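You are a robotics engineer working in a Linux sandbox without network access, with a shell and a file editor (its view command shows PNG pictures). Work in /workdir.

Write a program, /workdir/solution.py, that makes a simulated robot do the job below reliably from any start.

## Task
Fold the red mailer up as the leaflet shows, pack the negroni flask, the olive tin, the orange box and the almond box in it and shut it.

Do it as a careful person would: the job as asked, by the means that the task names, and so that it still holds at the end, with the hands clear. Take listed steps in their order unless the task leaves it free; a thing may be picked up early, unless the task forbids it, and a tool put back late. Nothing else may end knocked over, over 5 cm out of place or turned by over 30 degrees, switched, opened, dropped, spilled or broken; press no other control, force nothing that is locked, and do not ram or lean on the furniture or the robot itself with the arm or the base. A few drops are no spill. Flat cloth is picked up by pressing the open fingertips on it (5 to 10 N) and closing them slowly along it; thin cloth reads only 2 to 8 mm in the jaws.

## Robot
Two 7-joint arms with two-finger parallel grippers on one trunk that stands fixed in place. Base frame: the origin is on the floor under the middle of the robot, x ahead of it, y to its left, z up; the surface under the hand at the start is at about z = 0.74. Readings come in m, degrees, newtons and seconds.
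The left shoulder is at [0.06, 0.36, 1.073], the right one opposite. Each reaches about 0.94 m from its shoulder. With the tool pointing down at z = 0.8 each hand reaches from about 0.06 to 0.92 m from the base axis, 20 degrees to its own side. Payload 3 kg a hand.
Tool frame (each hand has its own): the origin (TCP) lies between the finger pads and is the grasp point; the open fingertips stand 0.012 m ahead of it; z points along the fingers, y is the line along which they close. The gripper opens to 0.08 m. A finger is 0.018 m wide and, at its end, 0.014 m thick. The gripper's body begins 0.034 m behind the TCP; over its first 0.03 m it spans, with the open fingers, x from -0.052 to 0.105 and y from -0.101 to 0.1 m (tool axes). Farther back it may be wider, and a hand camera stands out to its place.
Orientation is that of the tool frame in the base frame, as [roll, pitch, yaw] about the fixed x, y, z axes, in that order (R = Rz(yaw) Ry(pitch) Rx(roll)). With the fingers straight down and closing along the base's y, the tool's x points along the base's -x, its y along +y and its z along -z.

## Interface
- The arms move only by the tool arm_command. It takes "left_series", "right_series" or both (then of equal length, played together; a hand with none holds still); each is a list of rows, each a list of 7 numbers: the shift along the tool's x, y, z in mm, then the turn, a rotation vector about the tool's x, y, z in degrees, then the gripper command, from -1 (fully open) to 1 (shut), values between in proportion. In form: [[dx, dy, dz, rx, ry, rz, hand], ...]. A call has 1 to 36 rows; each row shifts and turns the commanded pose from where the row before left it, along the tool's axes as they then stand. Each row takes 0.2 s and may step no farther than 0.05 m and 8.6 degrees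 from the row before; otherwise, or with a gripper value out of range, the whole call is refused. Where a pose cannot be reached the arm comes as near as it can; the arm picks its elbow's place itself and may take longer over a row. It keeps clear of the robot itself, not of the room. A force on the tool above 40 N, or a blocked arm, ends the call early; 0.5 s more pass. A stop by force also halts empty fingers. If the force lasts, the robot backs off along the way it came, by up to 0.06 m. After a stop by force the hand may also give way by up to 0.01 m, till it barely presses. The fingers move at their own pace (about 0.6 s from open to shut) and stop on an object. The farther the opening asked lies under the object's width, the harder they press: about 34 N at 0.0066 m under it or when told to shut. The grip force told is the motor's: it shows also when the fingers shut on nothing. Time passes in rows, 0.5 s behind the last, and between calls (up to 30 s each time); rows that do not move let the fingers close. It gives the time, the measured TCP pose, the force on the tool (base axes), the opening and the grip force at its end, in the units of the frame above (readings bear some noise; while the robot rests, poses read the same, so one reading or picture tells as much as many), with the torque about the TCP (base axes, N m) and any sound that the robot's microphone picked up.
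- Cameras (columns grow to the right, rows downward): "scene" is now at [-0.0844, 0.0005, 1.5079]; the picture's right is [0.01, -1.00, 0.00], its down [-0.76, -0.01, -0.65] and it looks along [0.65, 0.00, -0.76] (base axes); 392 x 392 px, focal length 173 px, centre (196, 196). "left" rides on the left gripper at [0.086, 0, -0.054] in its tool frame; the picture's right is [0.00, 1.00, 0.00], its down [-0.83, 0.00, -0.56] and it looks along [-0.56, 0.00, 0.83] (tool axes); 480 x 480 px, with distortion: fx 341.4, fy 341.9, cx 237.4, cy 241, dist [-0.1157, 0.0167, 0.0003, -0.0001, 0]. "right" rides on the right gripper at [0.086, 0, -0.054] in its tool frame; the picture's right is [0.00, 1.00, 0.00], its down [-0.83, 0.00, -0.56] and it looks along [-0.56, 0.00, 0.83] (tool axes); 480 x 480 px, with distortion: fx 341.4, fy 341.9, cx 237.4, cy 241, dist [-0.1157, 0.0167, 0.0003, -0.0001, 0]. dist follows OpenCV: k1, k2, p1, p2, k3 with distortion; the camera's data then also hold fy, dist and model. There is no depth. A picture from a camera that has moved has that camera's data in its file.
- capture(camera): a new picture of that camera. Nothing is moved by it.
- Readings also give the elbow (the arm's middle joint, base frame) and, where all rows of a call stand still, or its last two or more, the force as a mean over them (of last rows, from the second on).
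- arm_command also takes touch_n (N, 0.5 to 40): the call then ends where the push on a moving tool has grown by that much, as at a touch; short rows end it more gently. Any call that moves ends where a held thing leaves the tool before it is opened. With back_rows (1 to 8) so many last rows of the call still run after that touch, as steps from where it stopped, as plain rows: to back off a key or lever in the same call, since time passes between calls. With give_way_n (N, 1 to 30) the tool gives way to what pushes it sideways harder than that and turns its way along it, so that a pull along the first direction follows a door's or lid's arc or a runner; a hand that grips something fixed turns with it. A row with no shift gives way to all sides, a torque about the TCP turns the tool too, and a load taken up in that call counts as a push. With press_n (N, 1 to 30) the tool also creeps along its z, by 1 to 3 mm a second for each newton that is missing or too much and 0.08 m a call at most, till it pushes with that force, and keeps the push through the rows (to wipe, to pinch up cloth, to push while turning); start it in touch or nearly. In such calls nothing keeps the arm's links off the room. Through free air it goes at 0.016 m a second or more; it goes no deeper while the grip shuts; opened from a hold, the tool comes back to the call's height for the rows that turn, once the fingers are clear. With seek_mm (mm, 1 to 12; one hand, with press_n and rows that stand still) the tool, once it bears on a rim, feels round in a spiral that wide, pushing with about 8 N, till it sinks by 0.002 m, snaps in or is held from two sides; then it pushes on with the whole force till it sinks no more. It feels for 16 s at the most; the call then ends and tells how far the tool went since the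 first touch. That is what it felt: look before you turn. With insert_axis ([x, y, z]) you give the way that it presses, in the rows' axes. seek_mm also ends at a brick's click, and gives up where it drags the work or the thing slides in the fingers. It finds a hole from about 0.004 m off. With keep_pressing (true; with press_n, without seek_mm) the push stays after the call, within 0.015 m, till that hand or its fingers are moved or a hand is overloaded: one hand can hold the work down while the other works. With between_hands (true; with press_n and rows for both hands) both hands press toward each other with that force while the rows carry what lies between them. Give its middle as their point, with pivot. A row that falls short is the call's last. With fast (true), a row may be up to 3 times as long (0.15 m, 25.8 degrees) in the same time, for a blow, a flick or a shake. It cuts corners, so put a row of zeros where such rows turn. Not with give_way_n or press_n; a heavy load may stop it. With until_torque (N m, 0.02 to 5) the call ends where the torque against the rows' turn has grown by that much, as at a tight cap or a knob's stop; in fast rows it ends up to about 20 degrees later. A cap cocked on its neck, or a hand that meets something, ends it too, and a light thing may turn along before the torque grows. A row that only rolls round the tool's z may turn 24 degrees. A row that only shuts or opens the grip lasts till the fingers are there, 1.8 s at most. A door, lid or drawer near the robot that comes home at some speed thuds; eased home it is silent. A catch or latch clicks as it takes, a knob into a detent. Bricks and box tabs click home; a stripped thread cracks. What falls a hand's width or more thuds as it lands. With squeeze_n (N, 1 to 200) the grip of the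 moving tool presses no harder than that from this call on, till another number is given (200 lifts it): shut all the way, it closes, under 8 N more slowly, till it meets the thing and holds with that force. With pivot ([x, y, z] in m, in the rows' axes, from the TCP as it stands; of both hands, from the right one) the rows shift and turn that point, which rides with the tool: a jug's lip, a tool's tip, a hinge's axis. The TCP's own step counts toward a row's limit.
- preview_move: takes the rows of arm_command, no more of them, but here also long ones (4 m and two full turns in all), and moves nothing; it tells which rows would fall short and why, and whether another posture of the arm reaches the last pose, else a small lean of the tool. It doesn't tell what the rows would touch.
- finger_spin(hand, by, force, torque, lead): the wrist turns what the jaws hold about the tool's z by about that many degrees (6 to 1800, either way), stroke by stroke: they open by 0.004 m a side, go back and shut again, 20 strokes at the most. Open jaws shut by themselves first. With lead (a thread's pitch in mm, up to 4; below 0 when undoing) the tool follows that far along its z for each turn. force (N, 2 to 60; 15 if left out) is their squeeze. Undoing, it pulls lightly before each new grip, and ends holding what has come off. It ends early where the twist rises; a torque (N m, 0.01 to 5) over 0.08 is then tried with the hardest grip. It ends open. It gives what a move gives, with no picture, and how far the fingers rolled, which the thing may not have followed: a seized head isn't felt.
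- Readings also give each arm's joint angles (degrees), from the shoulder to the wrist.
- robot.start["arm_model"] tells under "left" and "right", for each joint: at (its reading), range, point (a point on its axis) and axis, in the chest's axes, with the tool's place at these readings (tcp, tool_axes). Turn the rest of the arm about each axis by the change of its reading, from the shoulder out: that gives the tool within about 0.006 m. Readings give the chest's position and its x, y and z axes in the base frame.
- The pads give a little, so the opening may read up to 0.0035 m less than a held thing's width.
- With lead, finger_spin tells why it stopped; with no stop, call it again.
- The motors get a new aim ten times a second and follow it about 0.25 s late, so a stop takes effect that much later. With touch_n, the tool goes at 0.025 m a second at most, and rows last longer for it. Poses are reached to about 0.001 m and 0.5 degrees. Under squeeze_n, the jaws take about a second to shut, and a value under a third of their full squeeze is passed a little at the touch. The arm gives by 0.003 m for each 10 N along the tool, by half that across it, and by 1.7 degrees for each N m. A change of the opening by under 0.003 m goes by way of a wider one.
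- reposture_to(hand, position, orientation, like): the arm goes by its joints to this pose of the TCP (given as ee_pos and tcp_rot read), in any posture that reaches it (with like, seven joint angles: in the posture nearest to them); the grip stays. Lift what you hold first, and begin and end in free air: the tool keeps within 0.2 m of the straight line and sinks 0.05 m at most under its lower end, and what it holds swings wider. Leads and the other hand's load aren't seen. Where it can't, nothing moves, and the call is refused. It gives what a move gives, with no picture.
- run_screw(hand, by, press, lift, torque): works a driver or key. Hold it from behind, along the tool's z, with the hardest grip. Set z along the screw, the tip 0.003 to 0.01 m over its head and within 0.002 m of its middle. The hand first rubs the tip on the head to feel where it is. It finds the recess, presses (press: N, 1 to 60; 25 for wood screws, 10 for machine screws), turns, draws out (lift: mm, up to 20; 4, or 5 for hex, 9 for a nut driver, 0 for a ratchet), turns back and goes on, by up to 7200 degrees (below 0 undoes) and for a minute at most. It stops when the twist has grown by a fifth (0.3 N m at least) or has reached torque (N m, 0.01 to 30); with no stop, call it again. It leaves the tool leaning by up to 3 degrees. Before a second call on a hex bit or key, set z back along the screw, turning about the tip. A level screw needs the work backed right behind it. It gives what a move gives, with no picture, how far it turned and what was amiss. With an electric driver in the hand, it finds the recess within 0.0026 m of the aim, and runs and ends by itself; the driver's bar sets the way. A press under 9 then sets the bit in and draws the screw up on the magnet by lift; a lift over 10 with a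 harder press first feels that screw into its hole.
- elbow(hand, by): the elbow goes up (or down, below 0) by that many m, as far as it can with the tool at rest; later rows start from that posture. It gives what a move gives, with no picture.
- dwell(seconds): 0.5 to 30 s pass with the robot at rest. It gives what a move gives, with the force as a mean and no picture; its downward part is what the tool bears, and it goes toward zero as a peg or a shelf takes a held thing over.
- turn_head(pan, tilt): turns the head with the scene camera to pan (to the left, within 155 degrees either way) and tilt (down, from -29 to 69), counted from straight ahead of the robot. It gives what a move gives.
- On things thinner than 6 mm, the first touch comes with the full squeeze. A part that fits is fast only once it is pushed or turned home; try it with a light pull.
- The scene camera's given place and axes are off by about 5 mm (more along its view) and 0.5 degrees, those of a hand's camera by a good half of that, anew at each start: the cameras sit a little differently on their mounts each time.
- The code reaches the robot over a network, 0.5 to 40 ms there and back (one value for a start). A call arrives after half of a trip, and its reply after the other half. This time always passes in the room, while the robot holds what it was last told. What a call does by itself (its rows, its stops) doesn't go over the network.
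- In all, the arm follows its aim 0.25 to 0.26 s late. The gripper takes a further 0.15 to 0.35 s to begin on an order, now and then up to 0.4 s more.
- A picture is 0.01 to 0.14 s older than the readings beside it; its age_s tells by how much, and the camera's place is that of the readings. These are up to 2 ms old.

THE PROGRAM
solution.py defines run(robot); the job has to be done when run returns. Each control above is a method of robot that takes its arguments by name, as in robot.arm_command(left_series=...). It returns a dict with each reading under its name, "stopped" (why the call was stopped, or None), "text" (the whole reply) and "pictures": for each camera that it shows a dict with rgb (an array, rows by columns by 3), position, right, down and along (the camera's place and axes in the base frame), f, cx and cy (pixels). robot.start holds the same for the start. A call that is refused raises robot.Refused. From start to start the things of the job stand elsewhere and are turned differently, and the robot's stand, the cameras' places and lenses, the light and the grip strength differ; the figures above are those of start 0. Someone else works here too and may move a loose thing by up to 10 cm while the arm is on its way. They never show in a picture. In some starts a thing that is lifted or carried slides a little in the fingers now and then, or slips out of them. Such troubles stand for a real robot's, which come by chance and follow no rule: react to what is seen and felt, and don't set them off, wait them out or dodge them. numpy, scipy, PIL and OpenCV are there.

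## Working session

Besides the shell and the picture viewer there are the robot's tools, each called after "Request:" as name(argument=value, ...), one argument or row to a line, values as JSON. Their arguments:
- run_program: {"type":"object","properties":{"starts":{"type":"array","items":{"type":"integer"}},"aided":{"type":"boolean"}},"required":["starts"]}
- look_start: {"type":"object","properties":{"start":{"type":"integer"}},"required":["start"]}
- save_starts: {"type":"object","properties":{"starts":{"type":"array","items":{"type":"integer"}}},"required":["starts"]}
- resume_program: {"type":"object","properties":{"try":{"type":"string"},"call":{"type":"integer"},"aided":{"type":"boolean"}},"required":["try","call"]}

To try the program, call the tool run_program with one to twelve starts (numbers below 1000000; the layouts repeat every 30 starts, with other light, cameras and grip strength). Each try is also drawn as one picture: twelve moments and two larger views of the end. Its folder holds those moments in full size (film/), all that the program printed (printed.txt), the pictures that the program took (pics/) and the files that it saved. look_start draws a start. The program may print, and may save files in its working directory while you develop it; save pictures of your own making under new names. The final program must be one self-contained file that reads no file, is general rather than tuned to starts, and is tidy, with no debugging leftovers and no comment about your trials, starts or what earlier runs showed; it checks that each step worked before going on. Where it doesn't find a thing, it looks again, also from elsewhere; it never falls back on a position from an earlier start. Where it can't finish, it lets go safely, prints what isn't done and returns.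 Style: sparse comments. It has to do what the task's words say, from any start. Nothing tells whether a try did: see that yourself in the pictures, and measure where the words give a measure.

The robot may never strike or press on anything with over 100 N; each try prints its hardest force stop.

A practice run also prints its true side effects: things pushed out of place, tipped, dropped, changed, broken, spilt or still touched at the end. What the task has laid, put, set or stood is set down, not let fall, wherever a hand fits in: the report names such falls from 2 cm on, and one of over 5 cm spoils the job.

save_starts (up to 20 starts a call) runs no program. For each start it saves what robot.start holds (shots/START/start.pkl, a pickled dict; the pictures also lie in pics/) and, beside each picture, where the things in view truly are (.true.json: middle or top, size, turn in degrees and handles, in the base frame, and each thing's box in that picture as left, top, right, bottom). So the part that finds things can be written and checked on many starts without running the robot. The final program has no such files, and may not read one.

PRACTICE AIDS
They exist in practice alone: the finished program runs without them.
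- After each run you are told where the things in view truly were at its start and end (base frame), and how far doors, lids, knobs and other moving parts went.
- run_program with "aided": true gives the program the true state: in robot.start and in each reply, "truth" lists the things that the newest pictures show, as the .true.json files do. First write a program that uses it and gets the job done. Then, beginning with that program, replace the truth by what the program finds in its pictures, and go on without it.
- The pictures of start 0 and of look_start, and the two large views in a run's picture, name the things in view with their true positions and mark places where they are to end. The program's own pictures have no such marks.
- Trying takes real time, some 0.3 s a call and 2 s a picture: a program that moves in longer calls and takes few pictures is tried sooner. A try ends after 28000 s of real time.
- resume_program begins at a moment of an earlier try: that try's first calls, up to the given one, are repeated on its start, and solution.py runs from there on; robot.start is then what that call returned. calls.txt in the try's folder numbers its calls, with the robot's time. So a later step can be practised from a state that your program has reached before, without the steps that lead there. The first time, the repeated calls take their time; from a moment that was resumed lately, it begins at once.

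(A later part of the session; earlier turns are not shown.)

```bash
cd /workdir; ls; ls runs | tail -8; wc -l src/*.py; cat src/e_job.py
```

```text
dev
pics
runs
shots
solution.py
src
src_076
src_083
src_091
src_092pre
src_099
start0
101_start168
101_start169
101_start171
101_start172
102_start169
102_start172
102_start173
102_start174
   64 src/a_head.py
   94 src/b_shapes.py
  305 src/c_vision.py
  185 src/d_arms.py
  862 src/e_job.py
 1510 total
# ---------------------------------------------------------------- hand poses at the mailer
# m is 1 on the mailer's right side and -1 on its left.

def mirrored(m, azimuth):
    return azimuth if m > 0 else 180 - azimuth


def heading(azimuth):
    return np.array([cosd(azimuth), sind(azimuth), 0.0])


def on_blank(spot, azimuth, cant, middle, turn, z):
    """A fingertip's corner on a spot, given from the blank's middle, which turns with it."""
    azimuth += turn
    return middle + rz(turn) @ spot - 5 * heading(azimuth) + z * UP, tool(azimuth, 12, azimuth + cant), 0


def behind_flap(crease, azimuth, angle, radius, lean):
    """The shut fingertips' corner on the outer face of a flap that opens toward azimuth."""
    out = heading(azimuth)
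    corner = (np.array([*crease, 1.5]) + out * (radius * cosd(angle) + 1.5 * sind(angle))
              + UP * (radius * sind(angle) - 1.5 * cosd(angle)))
    return corner + 9 * (out * cosd(lean) - UP * sind(lean)), tool(azimuth, lean), 0


def under_tuck(angle, depth):
    """The tuck flap's edge rests that far up the side of the shut, slanting fingers."""
    y = 59 + 224 * cosd(angle) - depth * sind(55) + 9 * cosd(55)
    z = 224 * sind(angle) - depth * cosd(55) - 9 * sind(55)
    return at(-40, y, z, tool(90, 55), 0)


def from_side(m, x, y, z, lean, opening):
    """The hand reaches in from the side, camera uppermost, fingers closing along Y."""
    return at(m * x, y, z, tool(mirrored(m, 180), lean, mirrored(m, 0)), opening)


def behind_side(m, angle, roll, radius, lean, azimuth):
    """A fingertip's edge on the inner wall, which is bent by roll against the outer wall."""
    top = np.array([98.3, 1.5]) + 59.2 * heading(angle)[:2]
    point = top + radius * heading(angle + roll)[:2] + 1.5 * heading(angle + roll - 90)[:2]
    half = 9 * abs(cosd(azimuth)) + 14 * abs(sind(azimuth))
    x, z = point + half * np.sign(180 - lean - angle - roll) * heading(-lean)[:2]
    return at(m * x, -10, z, tool(mirrored(m, azimuth), lean, mirrored(m, 0)), 0)


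def astride_side(m, x, z, lean, opening):
    """The fingers close along X, with the edge of the inner one at x, z."""
    return at(m * (x + opening / 2 * cosd(lean)), -5, z - opening / 2 * sind(lean),
              tool(270, lean, mirrored(m, 0)), opening)


def lid_flap_grip(angle, opening):
    """How far out along an upright lid's flap, and at what Y, the hand bends it to angle."""
    y = 57.5 - 38 * sind(angle) + 1.5 * cosd(angle) + opening / 2
    return 38 * cosd(angle) + 1.5 * sind(angle), y + np.interp(angle, [70, 95], [14, 3])


def astride_tuck(angle, opening, further):
    """One finger behind the lid, which is shut as far as angle, while the other bends the tuck flap in."""
    flap = angle + np.interp(angle, [30, 55, 66, 78], [98, 110, 110, 104])
    radius = np.interp(angle, [45, 55, 60, 78], [30, 33, 33, 20])
    y = 59 - 114.3 * sind(angle) - radius * sind(flap) + 1.5 * cosd(flap)
    z = 62.1 + 114.3 * cosd(angle) + radius * cosd(flap) + 1.5 * sind(flap)
    middle, tilt = further + opening / 2, np.interp(angle, [5, 40], [-8, 10])
    return at(52, y + middle * cosd(tilt), z + middle * sind(tilt), rx(tilt) @ tool(180, 6), opening)


def turned(grip, about, rotation, shift=(0, 0, 0)):
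    place, R = grip
    return np.array(about) + rotation @ (place - about) + shift, rotation @ R, None


# ---------------------------------------------------------------- the job

# x, y, z, azimuth and lean of the left hand; the right one mirrors it
SURVEY = [(520, 300, 365, 180, 22), (690, 310, 300, 180, 15), (600, 200, 260, 70, 5)]
SECOND_SURVEY = [(470, 420, 300, 120, 15), (700, 400, 300, 170, 28), (540, 170, 330, 150, 15)]
PACKING = [("negroni flask", -33, 0), ("orange box", 33, 0), ("olive tin", -35, 19), ("almond box", 35, 18)]
PRESS_SPOTS = [(m * x, y, 0) for x, y in ((128, 0), (40, -88), (40, 175)) for m in (-1, 1)]
WORK_X = 595
CLEAR_Y = 400
GOES = 3


class Job:
    def __init__(self, robot):
        self.robot, self.arms = robot, Arms(robot)
        self.white, self.mounts = {}, {hand: np.zeros(6) for hand in HANDS}
        self.edge = self.span = self.mailer = None
        self.folds, self.things = {}, {}

    def steps(self):
        """What is done, how, and which fold it makes."""
        return [
            ("find the mailer and the things", self.survey, None),
            ("clear room for folding", self.clear_room, None),
            ("fold the front wall", self.fold_front, "front"),
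            ("fold the back wall", self.fold_back, "back"),
            ("fold the right side", lambda: self.fold_side("right"), "right outer"),
            ("fold the left side", lambda: self.fold_side("left"), "left outer"),
            ("pack the four things", self.pack, None),
            ("fold the lid's tuck flap", self.fold_tuck, "tuck"),
            ("fold the lid's right wing", lambda: self.fold_wing("right"), None),
            ("fold the lid's left wing", lambda: self.fold_wing("left"), None),
            ("shut the lid", self.shut, "lid"),
        ]

    def made(self, fold):
        return fold is not None and self.folds.get(fold, 0) >= FOLDS[fold][0]

    def carry_out(self, action, fold):
        for go in range(1, GOES + 1):
            try:
                if go > 1 and self.mailer is not None:
                    self.take_stock(fold)
                # A lid that only looks shut from above is pressed again.
                if fold == "lid" or not self.made(fold):
                    action()
                if fold and not self.made(fold):
                    raise Failed(f"the {fold} panel doesn't stay folded")
                return
            except (Failed, self.robot.Refused) as error:
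                print(f"Trouble: {error}")
                self.let_go()
                if go == GOES:
                    raise

    def let_go(self):
        """Both hands back off at once, so that a springy panel can't shove the mailer about."""
        arms = self.arms

        def release(hand):
            arms.renew_aim(hand)
            if arms.aims[hand][2] == 0 and any(self.holds(hand, name) for name in self.things):
                self.set_down(hand, 8, arms.opening(hand) + 8)
            if arms.opening(hand) > 1.2:
                arms.go(hand, jaws(min(80, arms.opening(hand) + 32)), *PAUSE, *PAUSE)

        def back_off(*hands):
            aims = {hand: arms.aim(hand) for hand in hands}
            arms.move(**{hand: [at(*(place - 80 * R[:, 2]))] for hand, (place, R) in aims.items()}, step=10)

        arms.frame = ROOM
        for action, *arguments in ([(release, hand) for hand in HANDS] + [(back_off, *HANDS)]
                                   + [(self.rise, hand, 330) for hand in HANDS]):
            try:
                action(*arguments)
            except (Failed, self.robot.Refused) as error:
                print(f"Trouble while letting go: {error}")

    def take_stock(self, fold):
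        x, y, z, azimuth, lean = SURVEY[0]
        for hand, m in SIDE.items():
            self.arms.reposture(hand, at(x, -m * y, z, tool(azimuth, -lean)))
        views = self.look_over_table([(np.clip(self.mailer[0], 450, 600), 330, 230, 270, 68), SURVEY[0]])
        self.locate(views, fold, *(wall for wall in ("front", "back") if self.made(wall) and wall != fold))
        self.note_things(views, list(self.things))
        self.clear_room()

    # -------- looking

    def look(self, *hands):
        views = []
        for hand in hands or HANDS:
            picture = self.robot.capture(camera=hand)["pictures"][hand]
            view = View(hand, picture, self.arms.opening(hand), self.white.get(hand))
            self.white[hand], view.mount = view.white, self.mounts[hand]
            views.append(view)
        return views

    def look_over_table(self, stations):
        self.arms.frame = ROOM
        views = []
        for x, y, z, azimuth, lean in stations:
            self.arms.move(left=[at(x, y, z, tool(azimuth, -lean), 0)],
                           right=[at(x, -y, z, tool(-azimuth, -lean), 0)], step=48)
            views += self.look()
        return views

    def find_blank(self, views, calibrate=False):
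        pose, _, quality = fit_mailer(views, search_blank(views), {})
        if calibrate:
            pose, _, quality = fit_mailer(views, pose, {}, calibrate=True, reaches=(9, 6, 4, 3))
        if quality < 0.6:
            return False
        self.mailer = pose
        self.mounts.update({view.hand: view.mount for view in views})
        return True

    def locate(self, views, fold, *loose):
        """Measures the mailer's pose, which becomes the arms' frame, the fold's state and the loose angles."""
        states = FOLDS[fold][1] if fold else [{}]

        def best(poses):
            fits = [fit_mailer(views, pose, {**self.folds, **state}, (*loose, *state))
                    for pose in poses for state in states]
            return max(fits, key=lambda fit: fit[2] + 2 * overlap(views, *fit[:2]))

        for ring, turns in ((0, [0]), (22, [0]), (50, [-10, 10]), (90, [-10, 10])):
            rough = best(np.add(self.mailer, ring * heading(way) + turn * UP)
                         for way in range(0, 360, 60 if ring else 360) for turn in turns)
            pose, folds, quality = best(rough[:1])
            if quality > 0.58:
                self.arms.frame = self.mailer = pose
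                self.folds = folds
                return
        raise Failed("the mailer doesn't look as it should")

    def note_things(self, views, names):
        hidden = mailer_solids(self.mailer, self.folds)
        found = {name: find_thing(views, name, hidden) for name in names}
        self.things.update({name: pose for name, pose in found.items() if pose is not None})
        return [name for name in names if found[name] is None]

    def search_things(self, names, stations=SURVEY + SECOND_SURVEY):
        """Returns those that can't be found from anywhere."""
        for station in stations:
            names = names and self.note_things(self.look_over_table([station]), names)
        return names

    def find_again(self, name):
        if self.search_things([name]):
            raise Failed(f"can't find the {name}")

    def survey(self):
        views = []
        for stations in (SURVEY, SECOND_SURVEY):
            views += self.look_over_table(stations)
            table = find_table(views[:2] + views[6:8])
            if table and self.find_blank(views, calibrate=True):
                self.edge, self.span = table
                for name in self.search_things(self.note_things(views, THINGS), SECOND_SURVEY):
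                    self.find_again(name)
                return
        raise Failed("can't find the blank or the table's edge")

    # -------- handling the four things

    def rise(self, hand, z):
        self.arms.shift(hand, 0, 0, max(0, z - self.arms.aim(hand)[0][2]))

    def drag(self, hand, name, azimuth, distance, lean):
        """Presses on the thing and draws it toward azimuth."""
        arms, way = self.arms, heading(azimuth)
        place = np.array([*self.things[name][:2], THINGS[name][2] + 9 * sind(lean)]) + 6 * way
        arms.go(hand, at(*(place + 100 * way + 90 * UP), tool(azimuth + 180, lean, azimuth), 0))
        arms.go(hand, at(*(place + 60 * way + 15 * UP)), at(*(place + 12 * UP)), step=25)
        arms.go(hand, at(*(place - 4 * UP)), step=3, touch_n=3)
        arms.bear_down(hand, 5, 3)
        arms.shift(hand, *(distance * way), step=8)
        arms.shift(hand, 0, 0, 90)
        self.things[name] = self.things[name] + distance * way

    def make_free(self, hand, name):
        """Drags a thing that lies out of reach or close to the mailer's walls. Tells if it did."""
        place = self.things[name] * [1, 1, 0]
        inward = shoulder(hand) - place
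        x, y, _ = to_local(self.mailer, place)
        if self.made("front") and abs(x) < 235 and abs(y) < 200:
            self.drag(hand, name, -90 * SIDE[hand], 265 - abs(x), 58)
        elif np.linalg.norm(inward) > 785:
            self.drag(hand, name, np.degrees(np.arctan2(*inward[1::-1])), np.linalg.norm(inward) - 740, 28)
        else:
            return False
        return True

    def pick(self, name):
        """Returns the hand that now holds the thing, a little above the table."""
        arms = self.arms
        for _ in range(8):
            arms.frame = ROOM
            x, y, yaw = self.things[name]
            hand = "left" if y > 0 else "right"
            self.rise(hand, 100)
            if self.make_free(hand, name):
                continue
            middle = 180 + 25 * SIDE[hand]
            arms.go(hand, at(x, y, 115, tool(wrap(yaw - middle, 90) + middle, 4), 72), step=48)
            if self.note_things(self.look(hand), [name]):
                self.find_again(name)
                if np.hypot(*(self.things[name][:2] - [x, y])) > 6:
                    continue
                arms.go(hand, at(x, y, 115, tool(wrap(yaw - middle, 90) + middle, 4), 72), step=48)
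            elif np.hypot(*(self.things[name][:2] - [x, y])) > 25:
                continue
            x, y, yaw = self.things[name]
            azimuth = lean_and_azimuth(hand, arms.aim(hand)[1])[2]
            arms.go(hand, at(x, y, 36, tool(azimuth + wrap(yaw - azimuth, 90), 4)))
            if arms.go(hand, at(x, y, 9), step=5, touch_n=5):
                arms.go(hand, jaws(0), squeeze_n=200)
                arms.go(hand, *PAUSE)
                if self.holds(hand, name) and self.bring(hand, name, at(x, y, 36), step=14):
                    return hand
            arms.go(hand, jaws(76), *PAUSE)
        raise Failed(f"can't get hold of the {name}")

    def bring(self, hand, name, *way, **options):
        return self.arms.go(hand, *way, carrying=True, **options) and self.holds(hand, name)

    def holds(self, hand, name):
        return -5 < self.arms.opening(hand) - THINGS[name][1] < 3

    def set_down(self, hand, z, opening):
        """Lowers what the hand holds till it bears, near height z, and lets go."""
        arms = self.arms
        x, y, _ = arms.aim(hand)[0]
        arms.go(hand, at(x, y, z), step=4, touch_n=3, carrying=True)
        arms.go(hand, jaws(opening), *PAUSE, *PAUSE)

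    def in_the_way(self, name):
        ys = to_room(self.things[name], thing_corners(name))[:, 1]
        return ys.max() > -CLEAR_Y and ys.min() < CLEAR_Y

    def free_place(self, name):
        left = self.things[name][1] > 0
        y = min(455, self.span[1] - 35) if left else max(-455, self.span[0] + 35)
        taken = [to_room(pose, thing_corners(other)) for other, pose in self.things.items()
                 if other != name] + mailer_solids(self.mailer, self.folds)
< truncated lines 347-572 >
...       arms.go("right", at(*(place + [0, 50, 170]), R, 0), at(*(place + [0, 50, 0])), at(*place))
        arms.go("right", *[under_tuck(a, 26 - a / 8) for a in arc(20, 35, 3)])
        arms.go("right", *map(push_tuck, arc(35, 75, 3)))
        arms.go("right", push_tuck(69), push_wall(69), step=15)
        arms.go("right", *map(push_wall, arc(69, 142, 4)))
        if np.linalg.norm(arms.force("right")) < 2.5:
            raise Failed("the finger has missed the back wall")

        # The holding hand makes way for the lid's wing.
        self.ease_off("left", 15)
        self.hold_flat("left", -195, -22, 200, 20, 30, 12)
        arms.go("right", *PAUSE * 8, press_n=24)
        arms.go("right", *map(push_wall, arc(150, 69, 7)))
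        self.ease_off("left")
        arms.move(left=[at(-190, -60, 110), at(-110, -90, 150, rx(12) @ tool(180), 40)],
                  right=[at(-40, 200, 290, tool(90, -12))])
        self.folds["front"] = 84
        self.locate(self.look(), "back", "front")

    # -------- the side walls

    def viewpoint(self, hand):
        m = SIDE[hand]
        return at(m * 135, -100, 215, tool(mirrored(m, -20), 4), 0)

    def take_hold(self, hand):
        """That hand pinches the front wall and bears down, with the mailer at the work place."""
        arms, other = self.arms, OTHER[hand]
        if hand == "left":
            self.pinch_front(hand, -65, 27, 20)
            arms.go(other, at(*to_local(self.mailer, (430, -270, 240))))
            self.carry(hand, (np.clip(WORK_X, self.edge[0] + 100, self.edge[0] + 250), -10, -90))
        else:
            arms.go(hand, at(100, -50, 100, tool(0, 20), 40))
            self.pinch_front(hand, 60, 30, 20)
        arms.shift(hand, 0, 0, -4, step=2)
        arms.go(other, at(SIDE[other] * 260, -120, 215, tool(mirrored(SIDE[other], -50))), self.viewpoint(other))
        self.locate(self.look(other), None, "back")

    def fold_ears(self, hand):
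        arms, m = self.arms, SIDE[hand]

        def reach(x, y, opening):
            return from_side(m, x, y, 27, 61, opening)

        arms.go(hand, from_side(m, 230, 0, 90, 61, 80))
        for end, astride, y, x in ((-1, -52, -4, 108), (1, 50, 12, 114)):
            arms.go(hand, reach(175, astride, 80), reach(135, astride, 80), step=30)
            arms.go(hand, reach(135, y + 24 * end, 70), reach(132, y + 10 * end, 44), reach(122, y, 26),
                    reach(x, y, 26), *PAUSE, step=8)
            arms.go(hand, reach(165, y, 30))
        arms.go(hand, reach(165, 4, 70), *PAUSE, reach(134, 4, 70))
        arms.go(hand, reach(122, 3, 56), reach(108, 2, 40), reach(90, 2, 40), step=6)
        arms.go(hand, reach(70, 2, 54), *PAUSE, *PAUSE, step=5)
        arms.go(hand, reach(165, 0, 40), from_side(m, 230, 0, 90, 61, 0))
        views = self.look(hand)
        arms.go(hand, self.viewpoint(hand))
        self.locate(views + self.look(hand), hand + " ears", "back")
        if min(self.folds[hand + " front ear"], self.folds[hand + " back ear"]) < FOLDS[hand + " ears"][0]:
            raise Failed(f"the {hand} ears don't stay in")

    def raise_side(self, hand):
        """The holding hand tips the mailer, so that this one gets under the side flap."""
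        arms, m, other = self.arms, SIDE[hand], OTHER[hand]
        place, R = arms.aim(other)
        grip = place + 4 * UP, R

        def front_at(angle, z):
            return turned(grip, (0, -59, 1.5), rx(90 - angle), z * UP)

        def push(angle):
            return behind_side(m, angle, 0, 40, np.interp(angle, [60, 90], [52, 40]),
                               np.interp(angle, [35, 75], [180, 270]))

        tipped = turned(grip, (place[0], -59, 0), ry(-5 * m) @ rx(8), 20 * UP)
        arms.go(hand, from_side(m, 250, 0, 90, 52, 0))
        arms.move(**{hand: [from_side(m, 250, 0, 30, 52, 0), from_side(m, 245, 0, 14, 52, 0)],
                     other: [front_at(90, 0), tipped]}, step=20, turn=4)
        self.check_pinch(other)
        arms.go(hand, from_side(m, 205, 0, 14, 52, 0), step=20)
        arms.go(other, front_at(84, 0), front_at(84, -4), step=8, turn=3)
        arms.go(hand, *map(push, arc(8, 60, 6)))
        arms.go(other, front_at(90, -4), turn=2)
        arms.go(hand, *map(push, arc(60, 90, 6)))

    def roll_inner_wall(self, hand):
        """Pushed close to them, the first of the two creases at the top gives way alone."""
        arms, m = self.arms, SIDE[hand]
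        arms.go(hand, *[behind_side(m, 90, angle, np.interp(angle, [0, 25], [36, 20]),
                                    np.interp(angle, [0, 30, 90], [40, 32, -3]), 270) for angle in arc(0, 89, 5)])
        arms.go(hand, at(90 * m, -5, 61), *PAUSE, astride_side(m, 65, 64, 0, 54), *PAUSE, step=5)

    def close_side(self, hand):
        arms, m, other = self.arms, SIDE[hand], OTHER[hand]

        def nip(*pose):
            return astride_side(m, *pose)

        def at_wing(x, y, z):
            return from_side(-m, x, y, z, 58, 0)

        arms.go(hand, nip(54, 61, 12, 54), nip(53, 52, 10, 50), step=6)

        # The other hand sets the back wall upright, so that the inner wall clears its ear.
        arms.shift(other, 0, 0, 4, step=4)
        arms.go(other, jaws(40), *PAUSE)
        place, R = arms.aim(other)
        arms.go(other, at(*(place - 60 * R[:, 2])), at(-220 * m, -50, 130, tool(270, 30, mirrored(m, 180)), 0),
                at_wing(190, 60, 125), at_wing(175, 135, 125), at_wing(122, 135, 125))
        arms.go(other, at_wing(122, 100, 128), at_wing(122, 75, 128), step=9)
        arms.go(hand, nip(58, 39, 5, 44), nip(68, 29, 0, 33), nip(76, 21, 0, 25), step=4)
        arms.go(other, at_wing(122, 82, 128), *PAUSE, step=5)
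        seated = self.squeeze_side(hand)
        arms.go(other, at_wing(122, 110, 128), at_wing(200, 110, 128), step=15)
        seated = seated or self.seat_tabs(hand)
        arms.go(hand, at(95 * m, -5, 22), step=4)
        arms.go(hand, jaws(40), *PAUSE, squeeze_n=200)
        arms.go(hand, at(95 * m, -5, 85))
        if not seated:
            raise Failed("the tabs don't click into their slots")

    def squeeze_side(self, hand):
        """Closes the double wall, with a fresh grip where it sticks. Tells if the tabs clicked."""
        arms, x = self.arms, 95 * SIDE[hand]
        for _ in range(5):
            arms.go(hand, at(x, -5, 22, None, 0), *PAUSE * 3, step=2, squeeze_n=200)
            if arms.clicked() or arms.opening(hand) < 10.5:
                break
            arms.go(hand, jaws(arms.opening(hand) + 2), *PAUSE, at(x, -5, 20), step=2)
        return arms.clicked()

    def seat_tabs(self, hand):
        """Presses the double wall down till its tabs click into the base."""
        arms, x = self.arms, 95 * SIDE[hand]
        for squeeze, z in ((12, 8), (5, 6), (12, 6), (5, 4)):
            for way in (PAUSE * 2, [at(x, -5, 13), *PAUSE], [at(x, -5, z), *PAUSE]):
                arms.go(hand, *way, step=2, squeeze_n=squeeze)
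                if arms.clicked():
                    return True
            arms.go(hand, at(x, -5, 19), step=4)
            arms.go(hand, at(x, -5, 22, None, 15), *PAUSE, step=1.5)
            if self.squeeze_side(hand):
                return True
        return False

    def fold_side(self, hand):
        m = SIDE[hand]
        outer, top, inner = (self.folds.get(f"{hand} {name}", 0) for name in ("outer", "top", "inner"))
        self.take_hold(OTHER[hand])
        if outer < 20:
            self.fold_ears(hand)
        if top + inner < 70:
            self.raise_side(hand)
            self.roll_inner_wall(hand)
        else:
            self.arms.go(hand, astride_side(m, 110, 160, 42, 80), astride_side(m, 105, 95, 42, 80))
            self.arms.go(hand, astride_side(m, 42, 95, 42, 80), astride_side(m, 52, 72, 25, 56), step=6, turn=4)
        self.close_side(hand)
        self.folds.update(FOLDS[hand + " outer"][1][-1], front=88, back=87)
        self.look_at_box(None, "front", "back")

    def look_at_box(self, fold, *loose):
        arms = self.arms
        arms.frame = self.mailer
        for hand in HANDS:
            if arms.aim(hand)[0][1] > 0:
                arms.go(hand, at(SIDE[hand] * 220, -20, 160))
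        arms.move(**{hand: [self.viewpoint(hand)] for hand in HANDS})
        self.locate(self.look(), fold, *loose)

    # -------- packing

    def lid_angle(self):
        """Counted from upright, with the back wall's lean taken into it."""
        return self.folds.get("lid", 0) + 1.5 * (self.folds["back"] - 90)

    def lay_in(self, hand, name, x, below):
        """Returns whether the hand let go of the thing on the mailer's floor or on the one below."""
        arms, m, rest = self.arms, SIDE[hand], max(17, CARD + below + 7)
        arms.frame = self.mailer
        beside = at(m * 250, 0, 36, tool(270, 4))
        y = np.clip(-3 * self.lid_angle(), -30, 3)
        if not (self.bring(hand, name, beside, step=30)
                and self.bring(hand, name, at(m * 150, y, 82), at(x, y, 82), step=35)):
            return False
        arms.go(hand, at(x, 4, 76), at(x, 4, rest), step=5, touch_n=3, carrying=True)
        held = self.holds(hand, name)
        if held and arms.place(hand)[2] > rest + 14:
            if self.bring(hand, name, at(x, 4, 85), at(x, y, 85), at(m * 250, y, 85), beside, step=25):
                self.set_down(hand, 8, 70)
            return False
        arms.go(hand, jaws(THINGS[name][1] + 4), *PAUSE, *PAUSE)
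        arms.go(hand, at(x, 0, 90), step=20)
        return held

    def pack_one(self, name, x, below):
        """Returns whether the thing is then in the mailer."""
        arms = self.arms
        hand = self.pick(name)
        laid = self.lay_in(hand, name, x, below)
        self.rise(hand, 90)
        arms.go(hand, at(x, -25, 150, tool(270), 50))
        seen = seen_packed(self.look(hand)[0], self.mailer, name)
        arms.go(hand, at(SIDE[hand] * 250, -40, 130))
        if seen:
            return True
        self.look_at_box(None, "back")
        if laid:
            return bool(self.search_things([name]))
        self.find_again(name)
        return False

    def pack(self):
        self.arms.frame = self.mailer
        for hand, m in SIDE.items():
            self.arms.go(hand, at(m * 260, -40, 170, tool(270)))
        for name, x, below in PACKING:
            if name in self.things and not any(self.pack_one(name, x, below) for _ in range(4)):
                raise Failed(f"the {name} won't go in")
            self.things.pop(name, None)
        self.look_at_box(None, "back")

    # -------- the lid

    def fold_tuck(self):
        """Leaves the flap springy: pressing on the front wall, it is what keeps the lid shut."""
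        arms = self.arms

        def at_wing(x, opening, z=130):
            return from_side(-1, x, 57.5, z, 75, opening)

        def bend(angle, above=0):
            out, y = lid_flap_grip(angle, 52)
            return at(-62, y, 173 + out + above, tool(0, 8), 52)

        arms.go("left", at(-220, -20, 160), at_wing(220, 52))
        arms.move(left=[at_wing(110, 52)], right=[at(150, 0, 255, tool(0), 52), bend(-30, 50)])
        arms.go("left", at_wing(110, 12), jaws(0), *PAUSE * 2, at_wing(110, 0, 126.5))
        self.check_pinch("left")
        arms.go("right", bend(-30), *map(bend, arc(-30, 112, 6.5)))
        arms.go("right", *map(bend, arc(112, 40, 12)), bend(40, 45), at(200, -20, 250))
        arms.go("left", at_wing(110, 40), *PAUSE, at_wing(220, 40))
        self.look_at_box("tuck", "back")

    def fold_wing(self, hand):
        """The other hand holds the mailer down by its contents meanwhile."""
        arms, m, other = self.arms, SIDE[hand], OTHER[hand]

        def reach(x, y, opening=54):
            return from_side(m, x, y, 116, 70, opening)

        def bend(angle):
            out, y = lid_flap_grip(angle, 54)
            return reach(90 + out, y)

        arms.move(**{other: [at(-200 * m, -70, 150, tool(270, 25), 0), at(-34 * m, -45, 110), at(-34 * m, -15, 56)],
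                     hand: [at(220 * m, -20, 160), reach(220, 30), reach(190, 124)]})
        arms.go(other, at(-34 * m, -15, 38), step=3, touch_n=4)
        arms.bear_down(other, 14, 5)
        arms.go(hand, reach(128, 124), reach(127, 118))
        arms.go(hand, *map(bend, arc(-27, 95, 7)))
        arms.go(hand, reach(56, 56), step=5)
        arms.go(hand, reach(56, 56, 30), *PAUSE, jaws(0), *PAUSE, *PAUSE)
        doubled = arms.opening(hand) > 4.5
        arms.go(hand, reach(56, 56, 70), *PAUSE, reach(130, 56, 70), reach(220, 30, 70))
        self.ease_off(other, 12)
        arms.go(other, at(-34 * m, -45, 110), at(-200 * m, -70, 150))
        if not doubled:
            raise Failed(f"the lid's {hand} wing didn't fold")
        self.folds[hand + " wing"] = 93
        self.look_at_box(None, "back")

    def shut(self):
        """The right hand holds the mailer down by its side wall while the left one swings the lid."""
        arms, start = self.arms, np.clip(self.lid_angle(), -10, 52)
        place, R, _ = astride_tuck(start, 56, 2)

        def at_wall(x, z):
            return from_side(1, x, 10, z, 73, 0)

        def swing(begin, end, *grip):
            arms.bear_down("right", 11, 5)
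            arms.go("left", astride_tuck(begin, *grip), *PAUSE * 2, step=5)
            return arms.go("left", *[astride_tuck(angle, *grip) for angle in arc(begin, end, 2.5)], touch_n=14)

        arms.move(left=[at(-160, -30, 235, R, 56), at(*(place + 60 * UP))],
                  right=[at(220, -20, 160), at_wall(220, 110), at_wall(115, 82)])
        arms.move(left=[at(*(place + 45 * UP))], right=[at_wall(95, 80)], step=6)
        arms.go("right", at_wall(95, 66), step=2, touch_n=4)
        arms.bear_down("right", 11, 5)
        # The jaws stay narrow at first, lest the lid lag and the flap's edge get in between them.
        if not (arms.go("left", at(*place), step=5, touch_n=14) and swing(start, 52, 40, 0)
                and any(swing(52, 78, 50 - further, further) for further in (2, 6, 10))):
            raise Failed("the lid catches on its way down")
        arms.go("left", jaws(80), *PAUSE)
        arms.shift("left", 0, 0, -12, step=2)
        arms.bear_down("left", 14, 16)
        home = arms.place("left")[2] < 56
        self.ease_off("left", 75)
        self.ease_off("right", 12)
        arms.go("right", from_side(1, 300, 0, 130, 80, 0))
        arms.go("left", at(-135, -65, 150), self.viewpoint("left"))
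        if not home:
            raise Failed("the lid won't go down")
        self.folds["back"] = 90
        self.locate(self.look(), "lid")


def run(robot):
    job = Job(robot)
    steps = job.steps()
    for i, (_, action, fold) in enumerate(steps):
        try:
            job.carry_out(action, fold)
        except (Failed, robot.Refused):
            print(f"Not done: {'; '.join(step[0] for step in steps[i:])}.")
            return
    print("The mailer is folded, packed and shut.")
```

```bash
cd /workdir; cat src/a_head.py src/d_arms.py; cat dev/b; cat dev/hook.py
```

```text
"""Folds the red mailer, packs the four things in it and shuts it.

Lengths are in mm, angles in degrees, heights count from the table top. A hand's
place is the point midway between its fingertips. A pose on the table is (x, y, yaw).
The mailer's own frame lies in the middle of its base, with Y toward the lid.
"""
import itertools
import re

import cv2
import numpy as np
from scipy.optimize import least_squares
from scipy.spatial.transform import Rotation

TABLE_Z = 740.0
HANDS = ("left", "right")
SIDE = {"left": -1, "right": 1}
ROOM = (0.0, 0.0, 0.0)


class Failed(Exception):
    pass


def sind(a):
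    return np.sin(np.radians(a))


def cosd(a):
    return np.cos(np.radians(a))


def wrap(a, half=180):
    return (a + half) % (2 * half) - half


def turning(vector):
    return Rotation.from_rotvec(np.radians(vector)).as_matrix()


def rx(a):
    return turning([a, 0, 0])


def ry(a):
    return turning([0, a, 0])


def rz(a):
    return turning([0, 0, a])


def to_room(pose, points):
    return np.asarray(points, float) @ rz(pose[2]).T + [pose[0], pose[1], 0]


def to_local(pose, points):
    return (np.asarray(points, float) - [pose[0], pose[1], 0]) @ rz(pose[2])


def arc(start, end, step):
    return np.linspace(start, end, int(abs(end - start) / step) + 2)[1:]


# ---------------------------------------------------------------- arms

TIP = 12.0
REACH = 775
DOWN = np.diag([-1.0, 1.0, -1.0])
UP = np.array([0.0, 0.0, 1.0])
OTHER = {"left": "right", "right": "left"}


def shoulder(hand):
    return np.array([60.0, -360.0 * SIDE[hand], 0.0])


def stretch(hand, station):
    """The wrist's distance from the shoulder."""
    place, R, _ = station
    return np.linalg.norm(place - 210 * R[:, 2] - shoulder(hand) - 333 * UP)


def tool(azimuth, lean=0, toward=None):
    """Fingers down and the camera out toward azimuth; the hand then leans that or another way."""
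    toward = azimuth if toward is None else toward
    return rz(toward) @ ry(lean) @ rz(-toward) @ rz(azimuth + 180) @ DOWN


def at(x, y, z, orientation=None, opening=None):
    return np.array([x, y, z], float), orientation, opening


def jaws(opening):
    return None, None, opening


PAUSE = [jaws(None)] * 2


def lean_and_azimuth(hand, R):
    """Splits an orientation so that blending two of them keeps the wrist within its range."""
    axis = np.array([R[1, 2], -R[0, 2], 0])
    sine = np.linalg.norm(axis)
    lean = axis * np.degrees(np.arctan2(sine, -R[2, 2])) / max(sine, 1e-9)
    x = turning(-lean) @ R[:, 0]
    middle = 180 + 60 * SIDE[hand]
    return np.array([*lean[:2], wrap(np.degrees(np.arctan2(x[1], x[0])) - middle) + middle])


def row_between(start, end):
    (p0, R0, _), (p1, R1, opening) = start, end
    shift = R0.T @ (p1 - TIP * R1[:, 2] - p0 + TIP * R0[:, 2])
    turn = np.degrees(Rotation.from_matrix(R0.T @ R1).as_rotvec())
    return [float(v) for v in (*shift, *turn, np.clip(1 - opening / 40, -1, 1))]


def rows_along(start, path):
    return [row_between(a, b) for a, b in zip([start] + path, path)]


class Arms:
    """Moves the hands through stations (place, orientation, opening), given in self.frame."""

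    def __init__(self, robot):
        self.robot, self.state, self.frame = robot, robot.start, ROOM
        self.aims = {hand: (*self.measured(hand), 80) for hand in HANDS}

    def measured(self, hand):
        R = Rotation.from_euler("xyz", self.state[hand + "_tcp_rot"], degrees=True).as_matrix()
        return np.array(self.state[hand + "_ee_pos"]) * 1000 - TABLE_Z * UP + TIP * R[:, 2], R

    def aim(self, hand):
        place, R, _ = self.aims[hand]
        return to_local(self.frame, place), rz(-self.frame[2]) @ R

    def place(self, hand):
        return to_local(self.frame, self.measured(hand)[0])

    def force(self, hand):
        return rz(-self.frame[2]) @ self.state[hand + "_contact_force"]

    def opening(self, hand):
        return self.state[hand + "_grip_width"] * 1000

    def clicked(self):
        return any(line.startswith("heard") and "click" in line
                   for line in self.state["text"].splitlines())

    def unloaded(self, hand):
        """The measured pose, less how far the arm gives under its load."""
        place, R = self.measured(hand)
        return place - R @ ([0.15, 0.15, 0.3] * (R.T @ self.state[hand + "_contact_force"])), R

    def renew_aim(self, hand, loaded=True):
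        self.aims[hand] = (*(self.unloaded(hand) if loaded else self.measured(hand)), self.aims[hand][2])

    def in_room(self, hand, way):
        place, R, opening = self.aims[hand]
        stations = []
        for new_place, new_R, new_opening in way:
            place = place if new_place is None else to_room(self.frame, new_place)
            R = R if new_R is None else rz(self.frame[2]) @ new_R
            opening = opening if new_opening is None else new_opening
            stations.append((place, R, opening))
        return stations

    def path(self, hand, stations, step, turn):
        path, start = [], self.aims[hand]
        for end in stations:
            a, b = lean_and_azimuth(hand, start[1]), lean_and_azimuth(hand, end[1])
            fewest = max(np.linalg.norm(end[0] - start[0]) / step, np.linalg.norm(b - a) / turn)
            for n in itertools.count(max(1, int(np.ceil(fewest - 1e-3)))):
                blend = [(start[0] + (end[0] - start[0]) * t, a + (b - a) * t)
                         for t in np.arange(1, n + 1) / n]
                piece = [(p, turning([c[0], c[1], 0]) @ tool(c[2]), end[2]) for p, c in blend]
                sizes = np.linalg.norm(np.array(rows_along(start, piece))[:, :6].reshape(n, 2, 3), axis=2)
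                if (sizes < [49.5, 8.5]).all():
                    break
            path += piece
            start = end
        return path

    def move(self, left=(), right=(), step=40, turn=8, carrying=False, **options):
        """Returns False where it ends early: at a touch, or when what it carries is lost."""
        ways = {hand: self.in_room(hand, way) for hand, way in zip(HANDS, (left, right)) if len(way)}
        moving = list(ways)
        while ways:
            paths = {hand: self.path(hand, way, step, turn) for hand, way in ways.items()}
            length = max(map(len, paths.values()))
            paths = {hand: path + path[-1:] * (length - len(path)) for hand, path in paths.items()}
            done = min(length, 36)
            series = {hand + "_series": rows_along(self.aims[hand], path[:done])
                      for hand, path in paths.items()}
            self.state = self.robot.arm_command(**series, **options)
            self.aims.update({hand: path[done - 1] for hand, path in paths.items()})
            stopped = self.state["stopped"]
            if stopped:
                touched, lost = "as much as was asked" in stopped, "left the tool" in stopped
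                for hand in paths if touched or lost else HANDS:
                    self.renew_aim(hand)
                if touched or (lost and carrying):
                    return False
                if not lost:
                    raise Failed(stopped)
                done = min(int(re.search(r"\d+", stopped)[0]), length - 1)
            ways = {hand: path[done:] for hand, path in paths.items() if path[done:]}
        for hand in moving:
            if "press_n" in options:
                self.renew_aim(hand)
            elif np.linalg.norm(self.unloaded(hand)[0] - self.aims[hand][0]) > 15:
                self.renew_aim(hand)
                raise Failed(f"the {hand} hand fell short of its aim")
            elif (np.linalg.norm(self.force(hand)) < 1.6
                  and np.linalg.norm(self.state[hand + "_moment"]) < 0.08):
                self.renew_aim(hand, loaded=False)
        return True

    def go(self, hand, *way, **options):
        return self.move(**{hand: way}, **options)

    def shift(self, hand, x, y, z, **options):
        return self.go(hand, at(*(self.aim(hand)[0] + [x, y, z])), **options)

    def reposture(self, hand, station=jaws(None)):
        """Goes there by the joints, into a posture with the elbow up and the wrist straight."""
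        place, R, _ = self.in_room(hand, [station])[0]
        tcp = place - TIP * R[:, 2] + TABLE_Z * UP
        swing = SIDE[hand] * np.degrees(np.arctan2(*(tcp - shoulder(hand))[1::-1]))
        roll = np.clip(swing - SIDE[hand] * (lean_and_azimuth(hand, R)[2] - 180), -209, 119)
        self.state = self.robot.reposture_to(
            hand=hand, position=(tcp / 1000).tolist(),
            orientation=Rotation.from_matrix(R).as_euler("xyz", degrees=True).tolist(),
            like=[float(v) for v in (swing, 30, 0, 125, 0, 40, roll)])
        self.renew_aim(hand, loaded=False)
        if self.state["stopped"]:
            raise Failed(self.state["stopped"])

    def bear_down(self, hand, force, most):
        """Lowers the hand, by most mm at the most, till it presses with that force."""
        while most > 0 and self.force(hand)[2] < force - 1:
            sink = np.clip((force - self.force(hand)[2]) / 3.2, 0.5, min(3, max(most, 0.5)))
            self.go(hand, at(*(self.aim(hand)[0] - sink * UP)), jaws(None))
            most -= sink

    def wait(self, seconds):
        self.state = self.robot.dwell(seconds=seconds)


#!/bin/bash
# b [last step] [run step]   builds the dev solution; "b final" builds the plain one
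cd /workdir; cat src/[a-e]_*.py > solution.py
[ "$1" = final ] && exit
cat dev/hook.py >> solution.py
echo "LAST=${1:-99}; SCENE=${SCENE:-1}; RESUME=None" >> solution.py
if [ -n "$2" ]; then python3 -c "
import pickle,glob,sys
s=pickle.load(open(glob.glob('runs/$2*/state.pkl')[0],'rb'))[$3]; print('resume at call',s['n'],file=sys.stderr)
print('RESUME=%r'%pickle.dumps(($3,s)).hex())" >> solution.py; fi
[ -n "$EXP" ] && cat $EXP >> solution.py
python3 -c "exec(open('solution.py').read())"


# ======== DEV HOOK
import pickle, sys, time
np.set_printoptions(suppress=True, linewidth=250)
_H=dict(n=0,saves={},job=None,truth=None,t0=time.time())
def _log(*a):
    with open('trace.txt','a') as f: f.write(re.sub(r'\[ ','[',re.sub(r' +',' ',' '.join(str(x) for x in a)))+'\n')
def _T():
    return {t['name'].replace('red mailer ',''):t for t in _H['truth'] or []}
def _where():
    f=sys._getframe(); out=[]
    while f:
        if isinstance(f.f_locals.get('self'),Job) and f.f_code.co_name[0] not in '_<': out.append(f'{f.f_code.co_name}:{f.f_lineno}')
        f=f.f_back
    return '<'.join(out[:2]) if out and out[0].split(':')[0] in ('hold_flat','ease_off','rise','set_down','bring') else out[0] if out else '-'
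class _Robot:
    def __init__(s,r): s.r=r; s.start=r.start; s.Refused=r.Refused; _H['truth']=r.start.get('truth')
    def __getattr__(s,name):
        def call(**k):
            q=getattr(s.r,name)(**k); _H['n']+=1; _H['truth']=q.get('truth') or _H['truth']; job=_H['job']
            if name in ('capture','preview_move'): return q
            A=job.arms; old=A.state; A.state=q; T=_T(); m=T.get('red mailer'); ab=lambda n:''.join(w[0] for w in n.split())
            hs=[h for h in HANDS if h+'_series' in k or k.get('hand')==h or np.linalg.norm(A.force(h))>3]
            t=' '.join(f"{h[0].upper()}{np.round(A.place(h)).astype(int)}F{np.round(A.force(h)).astype(int)}w{A.opening(h):.0f}" for h in hs)
            b=f"box{np.round(to_local(A.frame,np.array(m['centre'])*1000-[0,0,741])).astype(int)}{wrap(m['yaw']-A.frame[2]):+.0f}t{m['tilt']}" if m else ''
            a=' '.join(f"{ab(n)}={t['now']:.0f}" for n,t in sorted(T.items()) if 'now' in t and abs(t['now']-_H.setdefault('ang',{}).get(n,0))>2.5 and not _H['ang'].update({n:t['now']}))
            for n_ in THINGS:
                if n_ in T:
                    c=np.array(T[n_]['centre'])*1000-[0,0,740]
                    for h in hs:
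                        p_,R_=A.measured(h)
                        if np.linalg.norm(c-p_)<40 and A.opening(h)<60: a+=f" {n_[:3]}{np.round((c-p_)@R_).astype(int)}t{T[n_]['tilt']}"
            if _where().startswith('seatX') and all(hs[-1 if 'right_series' in k else 0]+n in T for n in (' outer wall',' wall top',' inner wall')):
                h=hs[-1 if 'right_series' in k else 0]; o,tp,i=[T[h+n]['now'] for n in (' outer wall',' wall top',' inner wall')]
                tab=np.array([98.3,1.5,0])+59.2*heading(o)+6.5*heading(o+tp)+60*heading(o+tp+i)
                a+=f" <{o} {tp} {i} tab {tab[0]:.2f} {tab[1]:.2f} w{A.opening(h):.2f} g{q[h+'_grasp_force']:.0f} fw{T.get('front wall',{}).get('now')} bw{T.get('back wall',{}).get('now')}>"
            _log(_H['n'],_where(),t,b,a,*[l for l in q['text'].split('\n') if l.startswith('heard') or 'short' in l],('STOP '+q['stopped'][:90]) if q['stopped'] and 'as much' not in q['stopped'] else '')
            with open('joints.txt','a') as f: f.write(f"{_H['n']} {q['clock']:.0f}s {np.round(q['left_joint angles']).astype(int)} {np.round(q['right_joint angles']).astype(int)}\n")
            A.state=old; return q
        return call
_vinit=View.__init__
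def _vi(s,hand,picture,opening,white=None):
    _vinit(s,hand,picture,opening,white); s.opening=opening; s.key=[float(x) for x in picture['position']]
View.__init__=_vi
def _ev(kind,views,**k):
    with open('events.pkl','ab') as f: pickle.dump(dict(kind=kind,n=_H['n'],views=[(v.hand,v.key,v.opening,v.white,v.mount.copy()) for v in views],truth=_T(),**k),f)
_fit=fit_mailer
def _err(pose):
    m=_T().get('red mailer')
    return f"err{np.round(to_local(pose,np.array(m['centre'])*1000-[0,0,741])[:2],1)}{wrap(m['yaw']-pose[2]):+.1f}" if m else np.round(pose,1)
def fit_mailer(views,pose,folds,loose=(),**k):
    r=_fit(views,pose,folds,loose,**k)
    if _H.get('qs') is not None: _H['qs'].append(round(100*r[2])); return r
    _log('  FIT',_H['n'],f'q={r[2]:.2f}',_err(r[0]),np.round(np.r_[views[0].mount,views[-1].mount],1) if k.get('calibrate') else '')
    _ev('fit',views,pose=pose,folds=dict(folds),loose=loose,r=r,k=k)
    return r
_loc=Job.locate
def _locate(self,views,fold,*loose):
    _H['qs']=[]; _ev('loc',views,pose=self.mailer,folds=dict(self.folds),fold=fold,loose=loose); n=len(FOLDS[fold][1]) if fold else 1
    try: _loc(self,views,fold,*loose)
    finally:
        names=[*loose,*(FOLDS[fold][1][0] if fold else [])]; ab=lambda n:''.join(w[0] for w in n.split())
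        _log('  LOC',_H['n'],fold,_H['qs'][-n:],f"n={len(_H['qs'])//n}",_err(self.mailer),' '.join(f"{ab(k)}={self.folds.get(k,0):.0f}" for k in names)); _H['qs']=None
Job.locate=_locate
_find=find_thing
def find_thing(views,name,*a):
    r=_find(views,name,*a); t=_T().get(name); _ev('find',views,name=name,a=a,r=r)
    _log('  FIND',_H['n'],name,None if r is None else np.round(r),f"true {np.round(np.array(t['centre'])*1000-[0,0,740])} {t['yaw']} t{t['tilt']}" if t else ''); return r
_sp=seen_packed
def seen_packed(view,mailer,name):
    pixels = view.project(to_room(mailer, ground(np.arange(-84, 85, 2), np.arange(-46, 53, 2), 30)))
    tints = np.stack([sample(view.yellow, pixels), sample(view.pink, pixels)], -1)
    nearest = np.linalg.norm(tints[..., None, :] - list(TINTS_INSIDE.values()), axis=-1).argmin(-1)
    _ev('packed',[view],mailer=mailer,name=name); _log('  PACKED',_H['n'],name,4*np.bincount(nearest.ravel(),minlength=5)[1:]); return _sp(view,mailer,name)
def _save(job,i):
    _H['saves'][i]=dict(n=_H['n'],job={k:v for k,v in job.__dict__.items() if k not in('robot','arms')},aims=job.arms.aims,frame=job.arms.frame)
    pickle.dump(_H['saves'],open('state.pkl','wb'))
def run(robot):
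    robot=_Robot(robot); job=_H['job']=Job(robot); first=0
    if RESUME:
        first,s=pickle.loads(bytes.fromhex(RESUME)); job.__dict__.update(s['job']); job.arms.aims=s['aims']; job.arms.frame=s['frame']; _H['n']=s['n']
    _lg=Job.let_go
    def lg(self):
        _log('== LET GO',repr(sys.exc_info()[1])); robot.capture(camera='scene'); _lg(self)
    Job.let_go=lg
    for i,(name,step,fold) in list(enumerate(job.steps()))[first:LAST+1]:
        if SCENE and i>1: robot.capture(camera='scene')
        _save(job,i); _log('== STEP',i,name,'call',_H['n'],f"real {time.time()-_H['t0']:.0f}s robot {job.arms.state['clock']:.0f}s")
        try: job.carry_out(step,fold)
        except (Failed,robot.Refused) as e:
            _log('== FAILED',e); print('FAILED',name,e); robot.capture(camera='scene'); job.look(); return
    _save(job,LAST+1); _log('== DONE call',_H['n'],f"real {time.time()-_H['t0']:.0f}s robot {job.arms.state['clock']:.0f}s")
```

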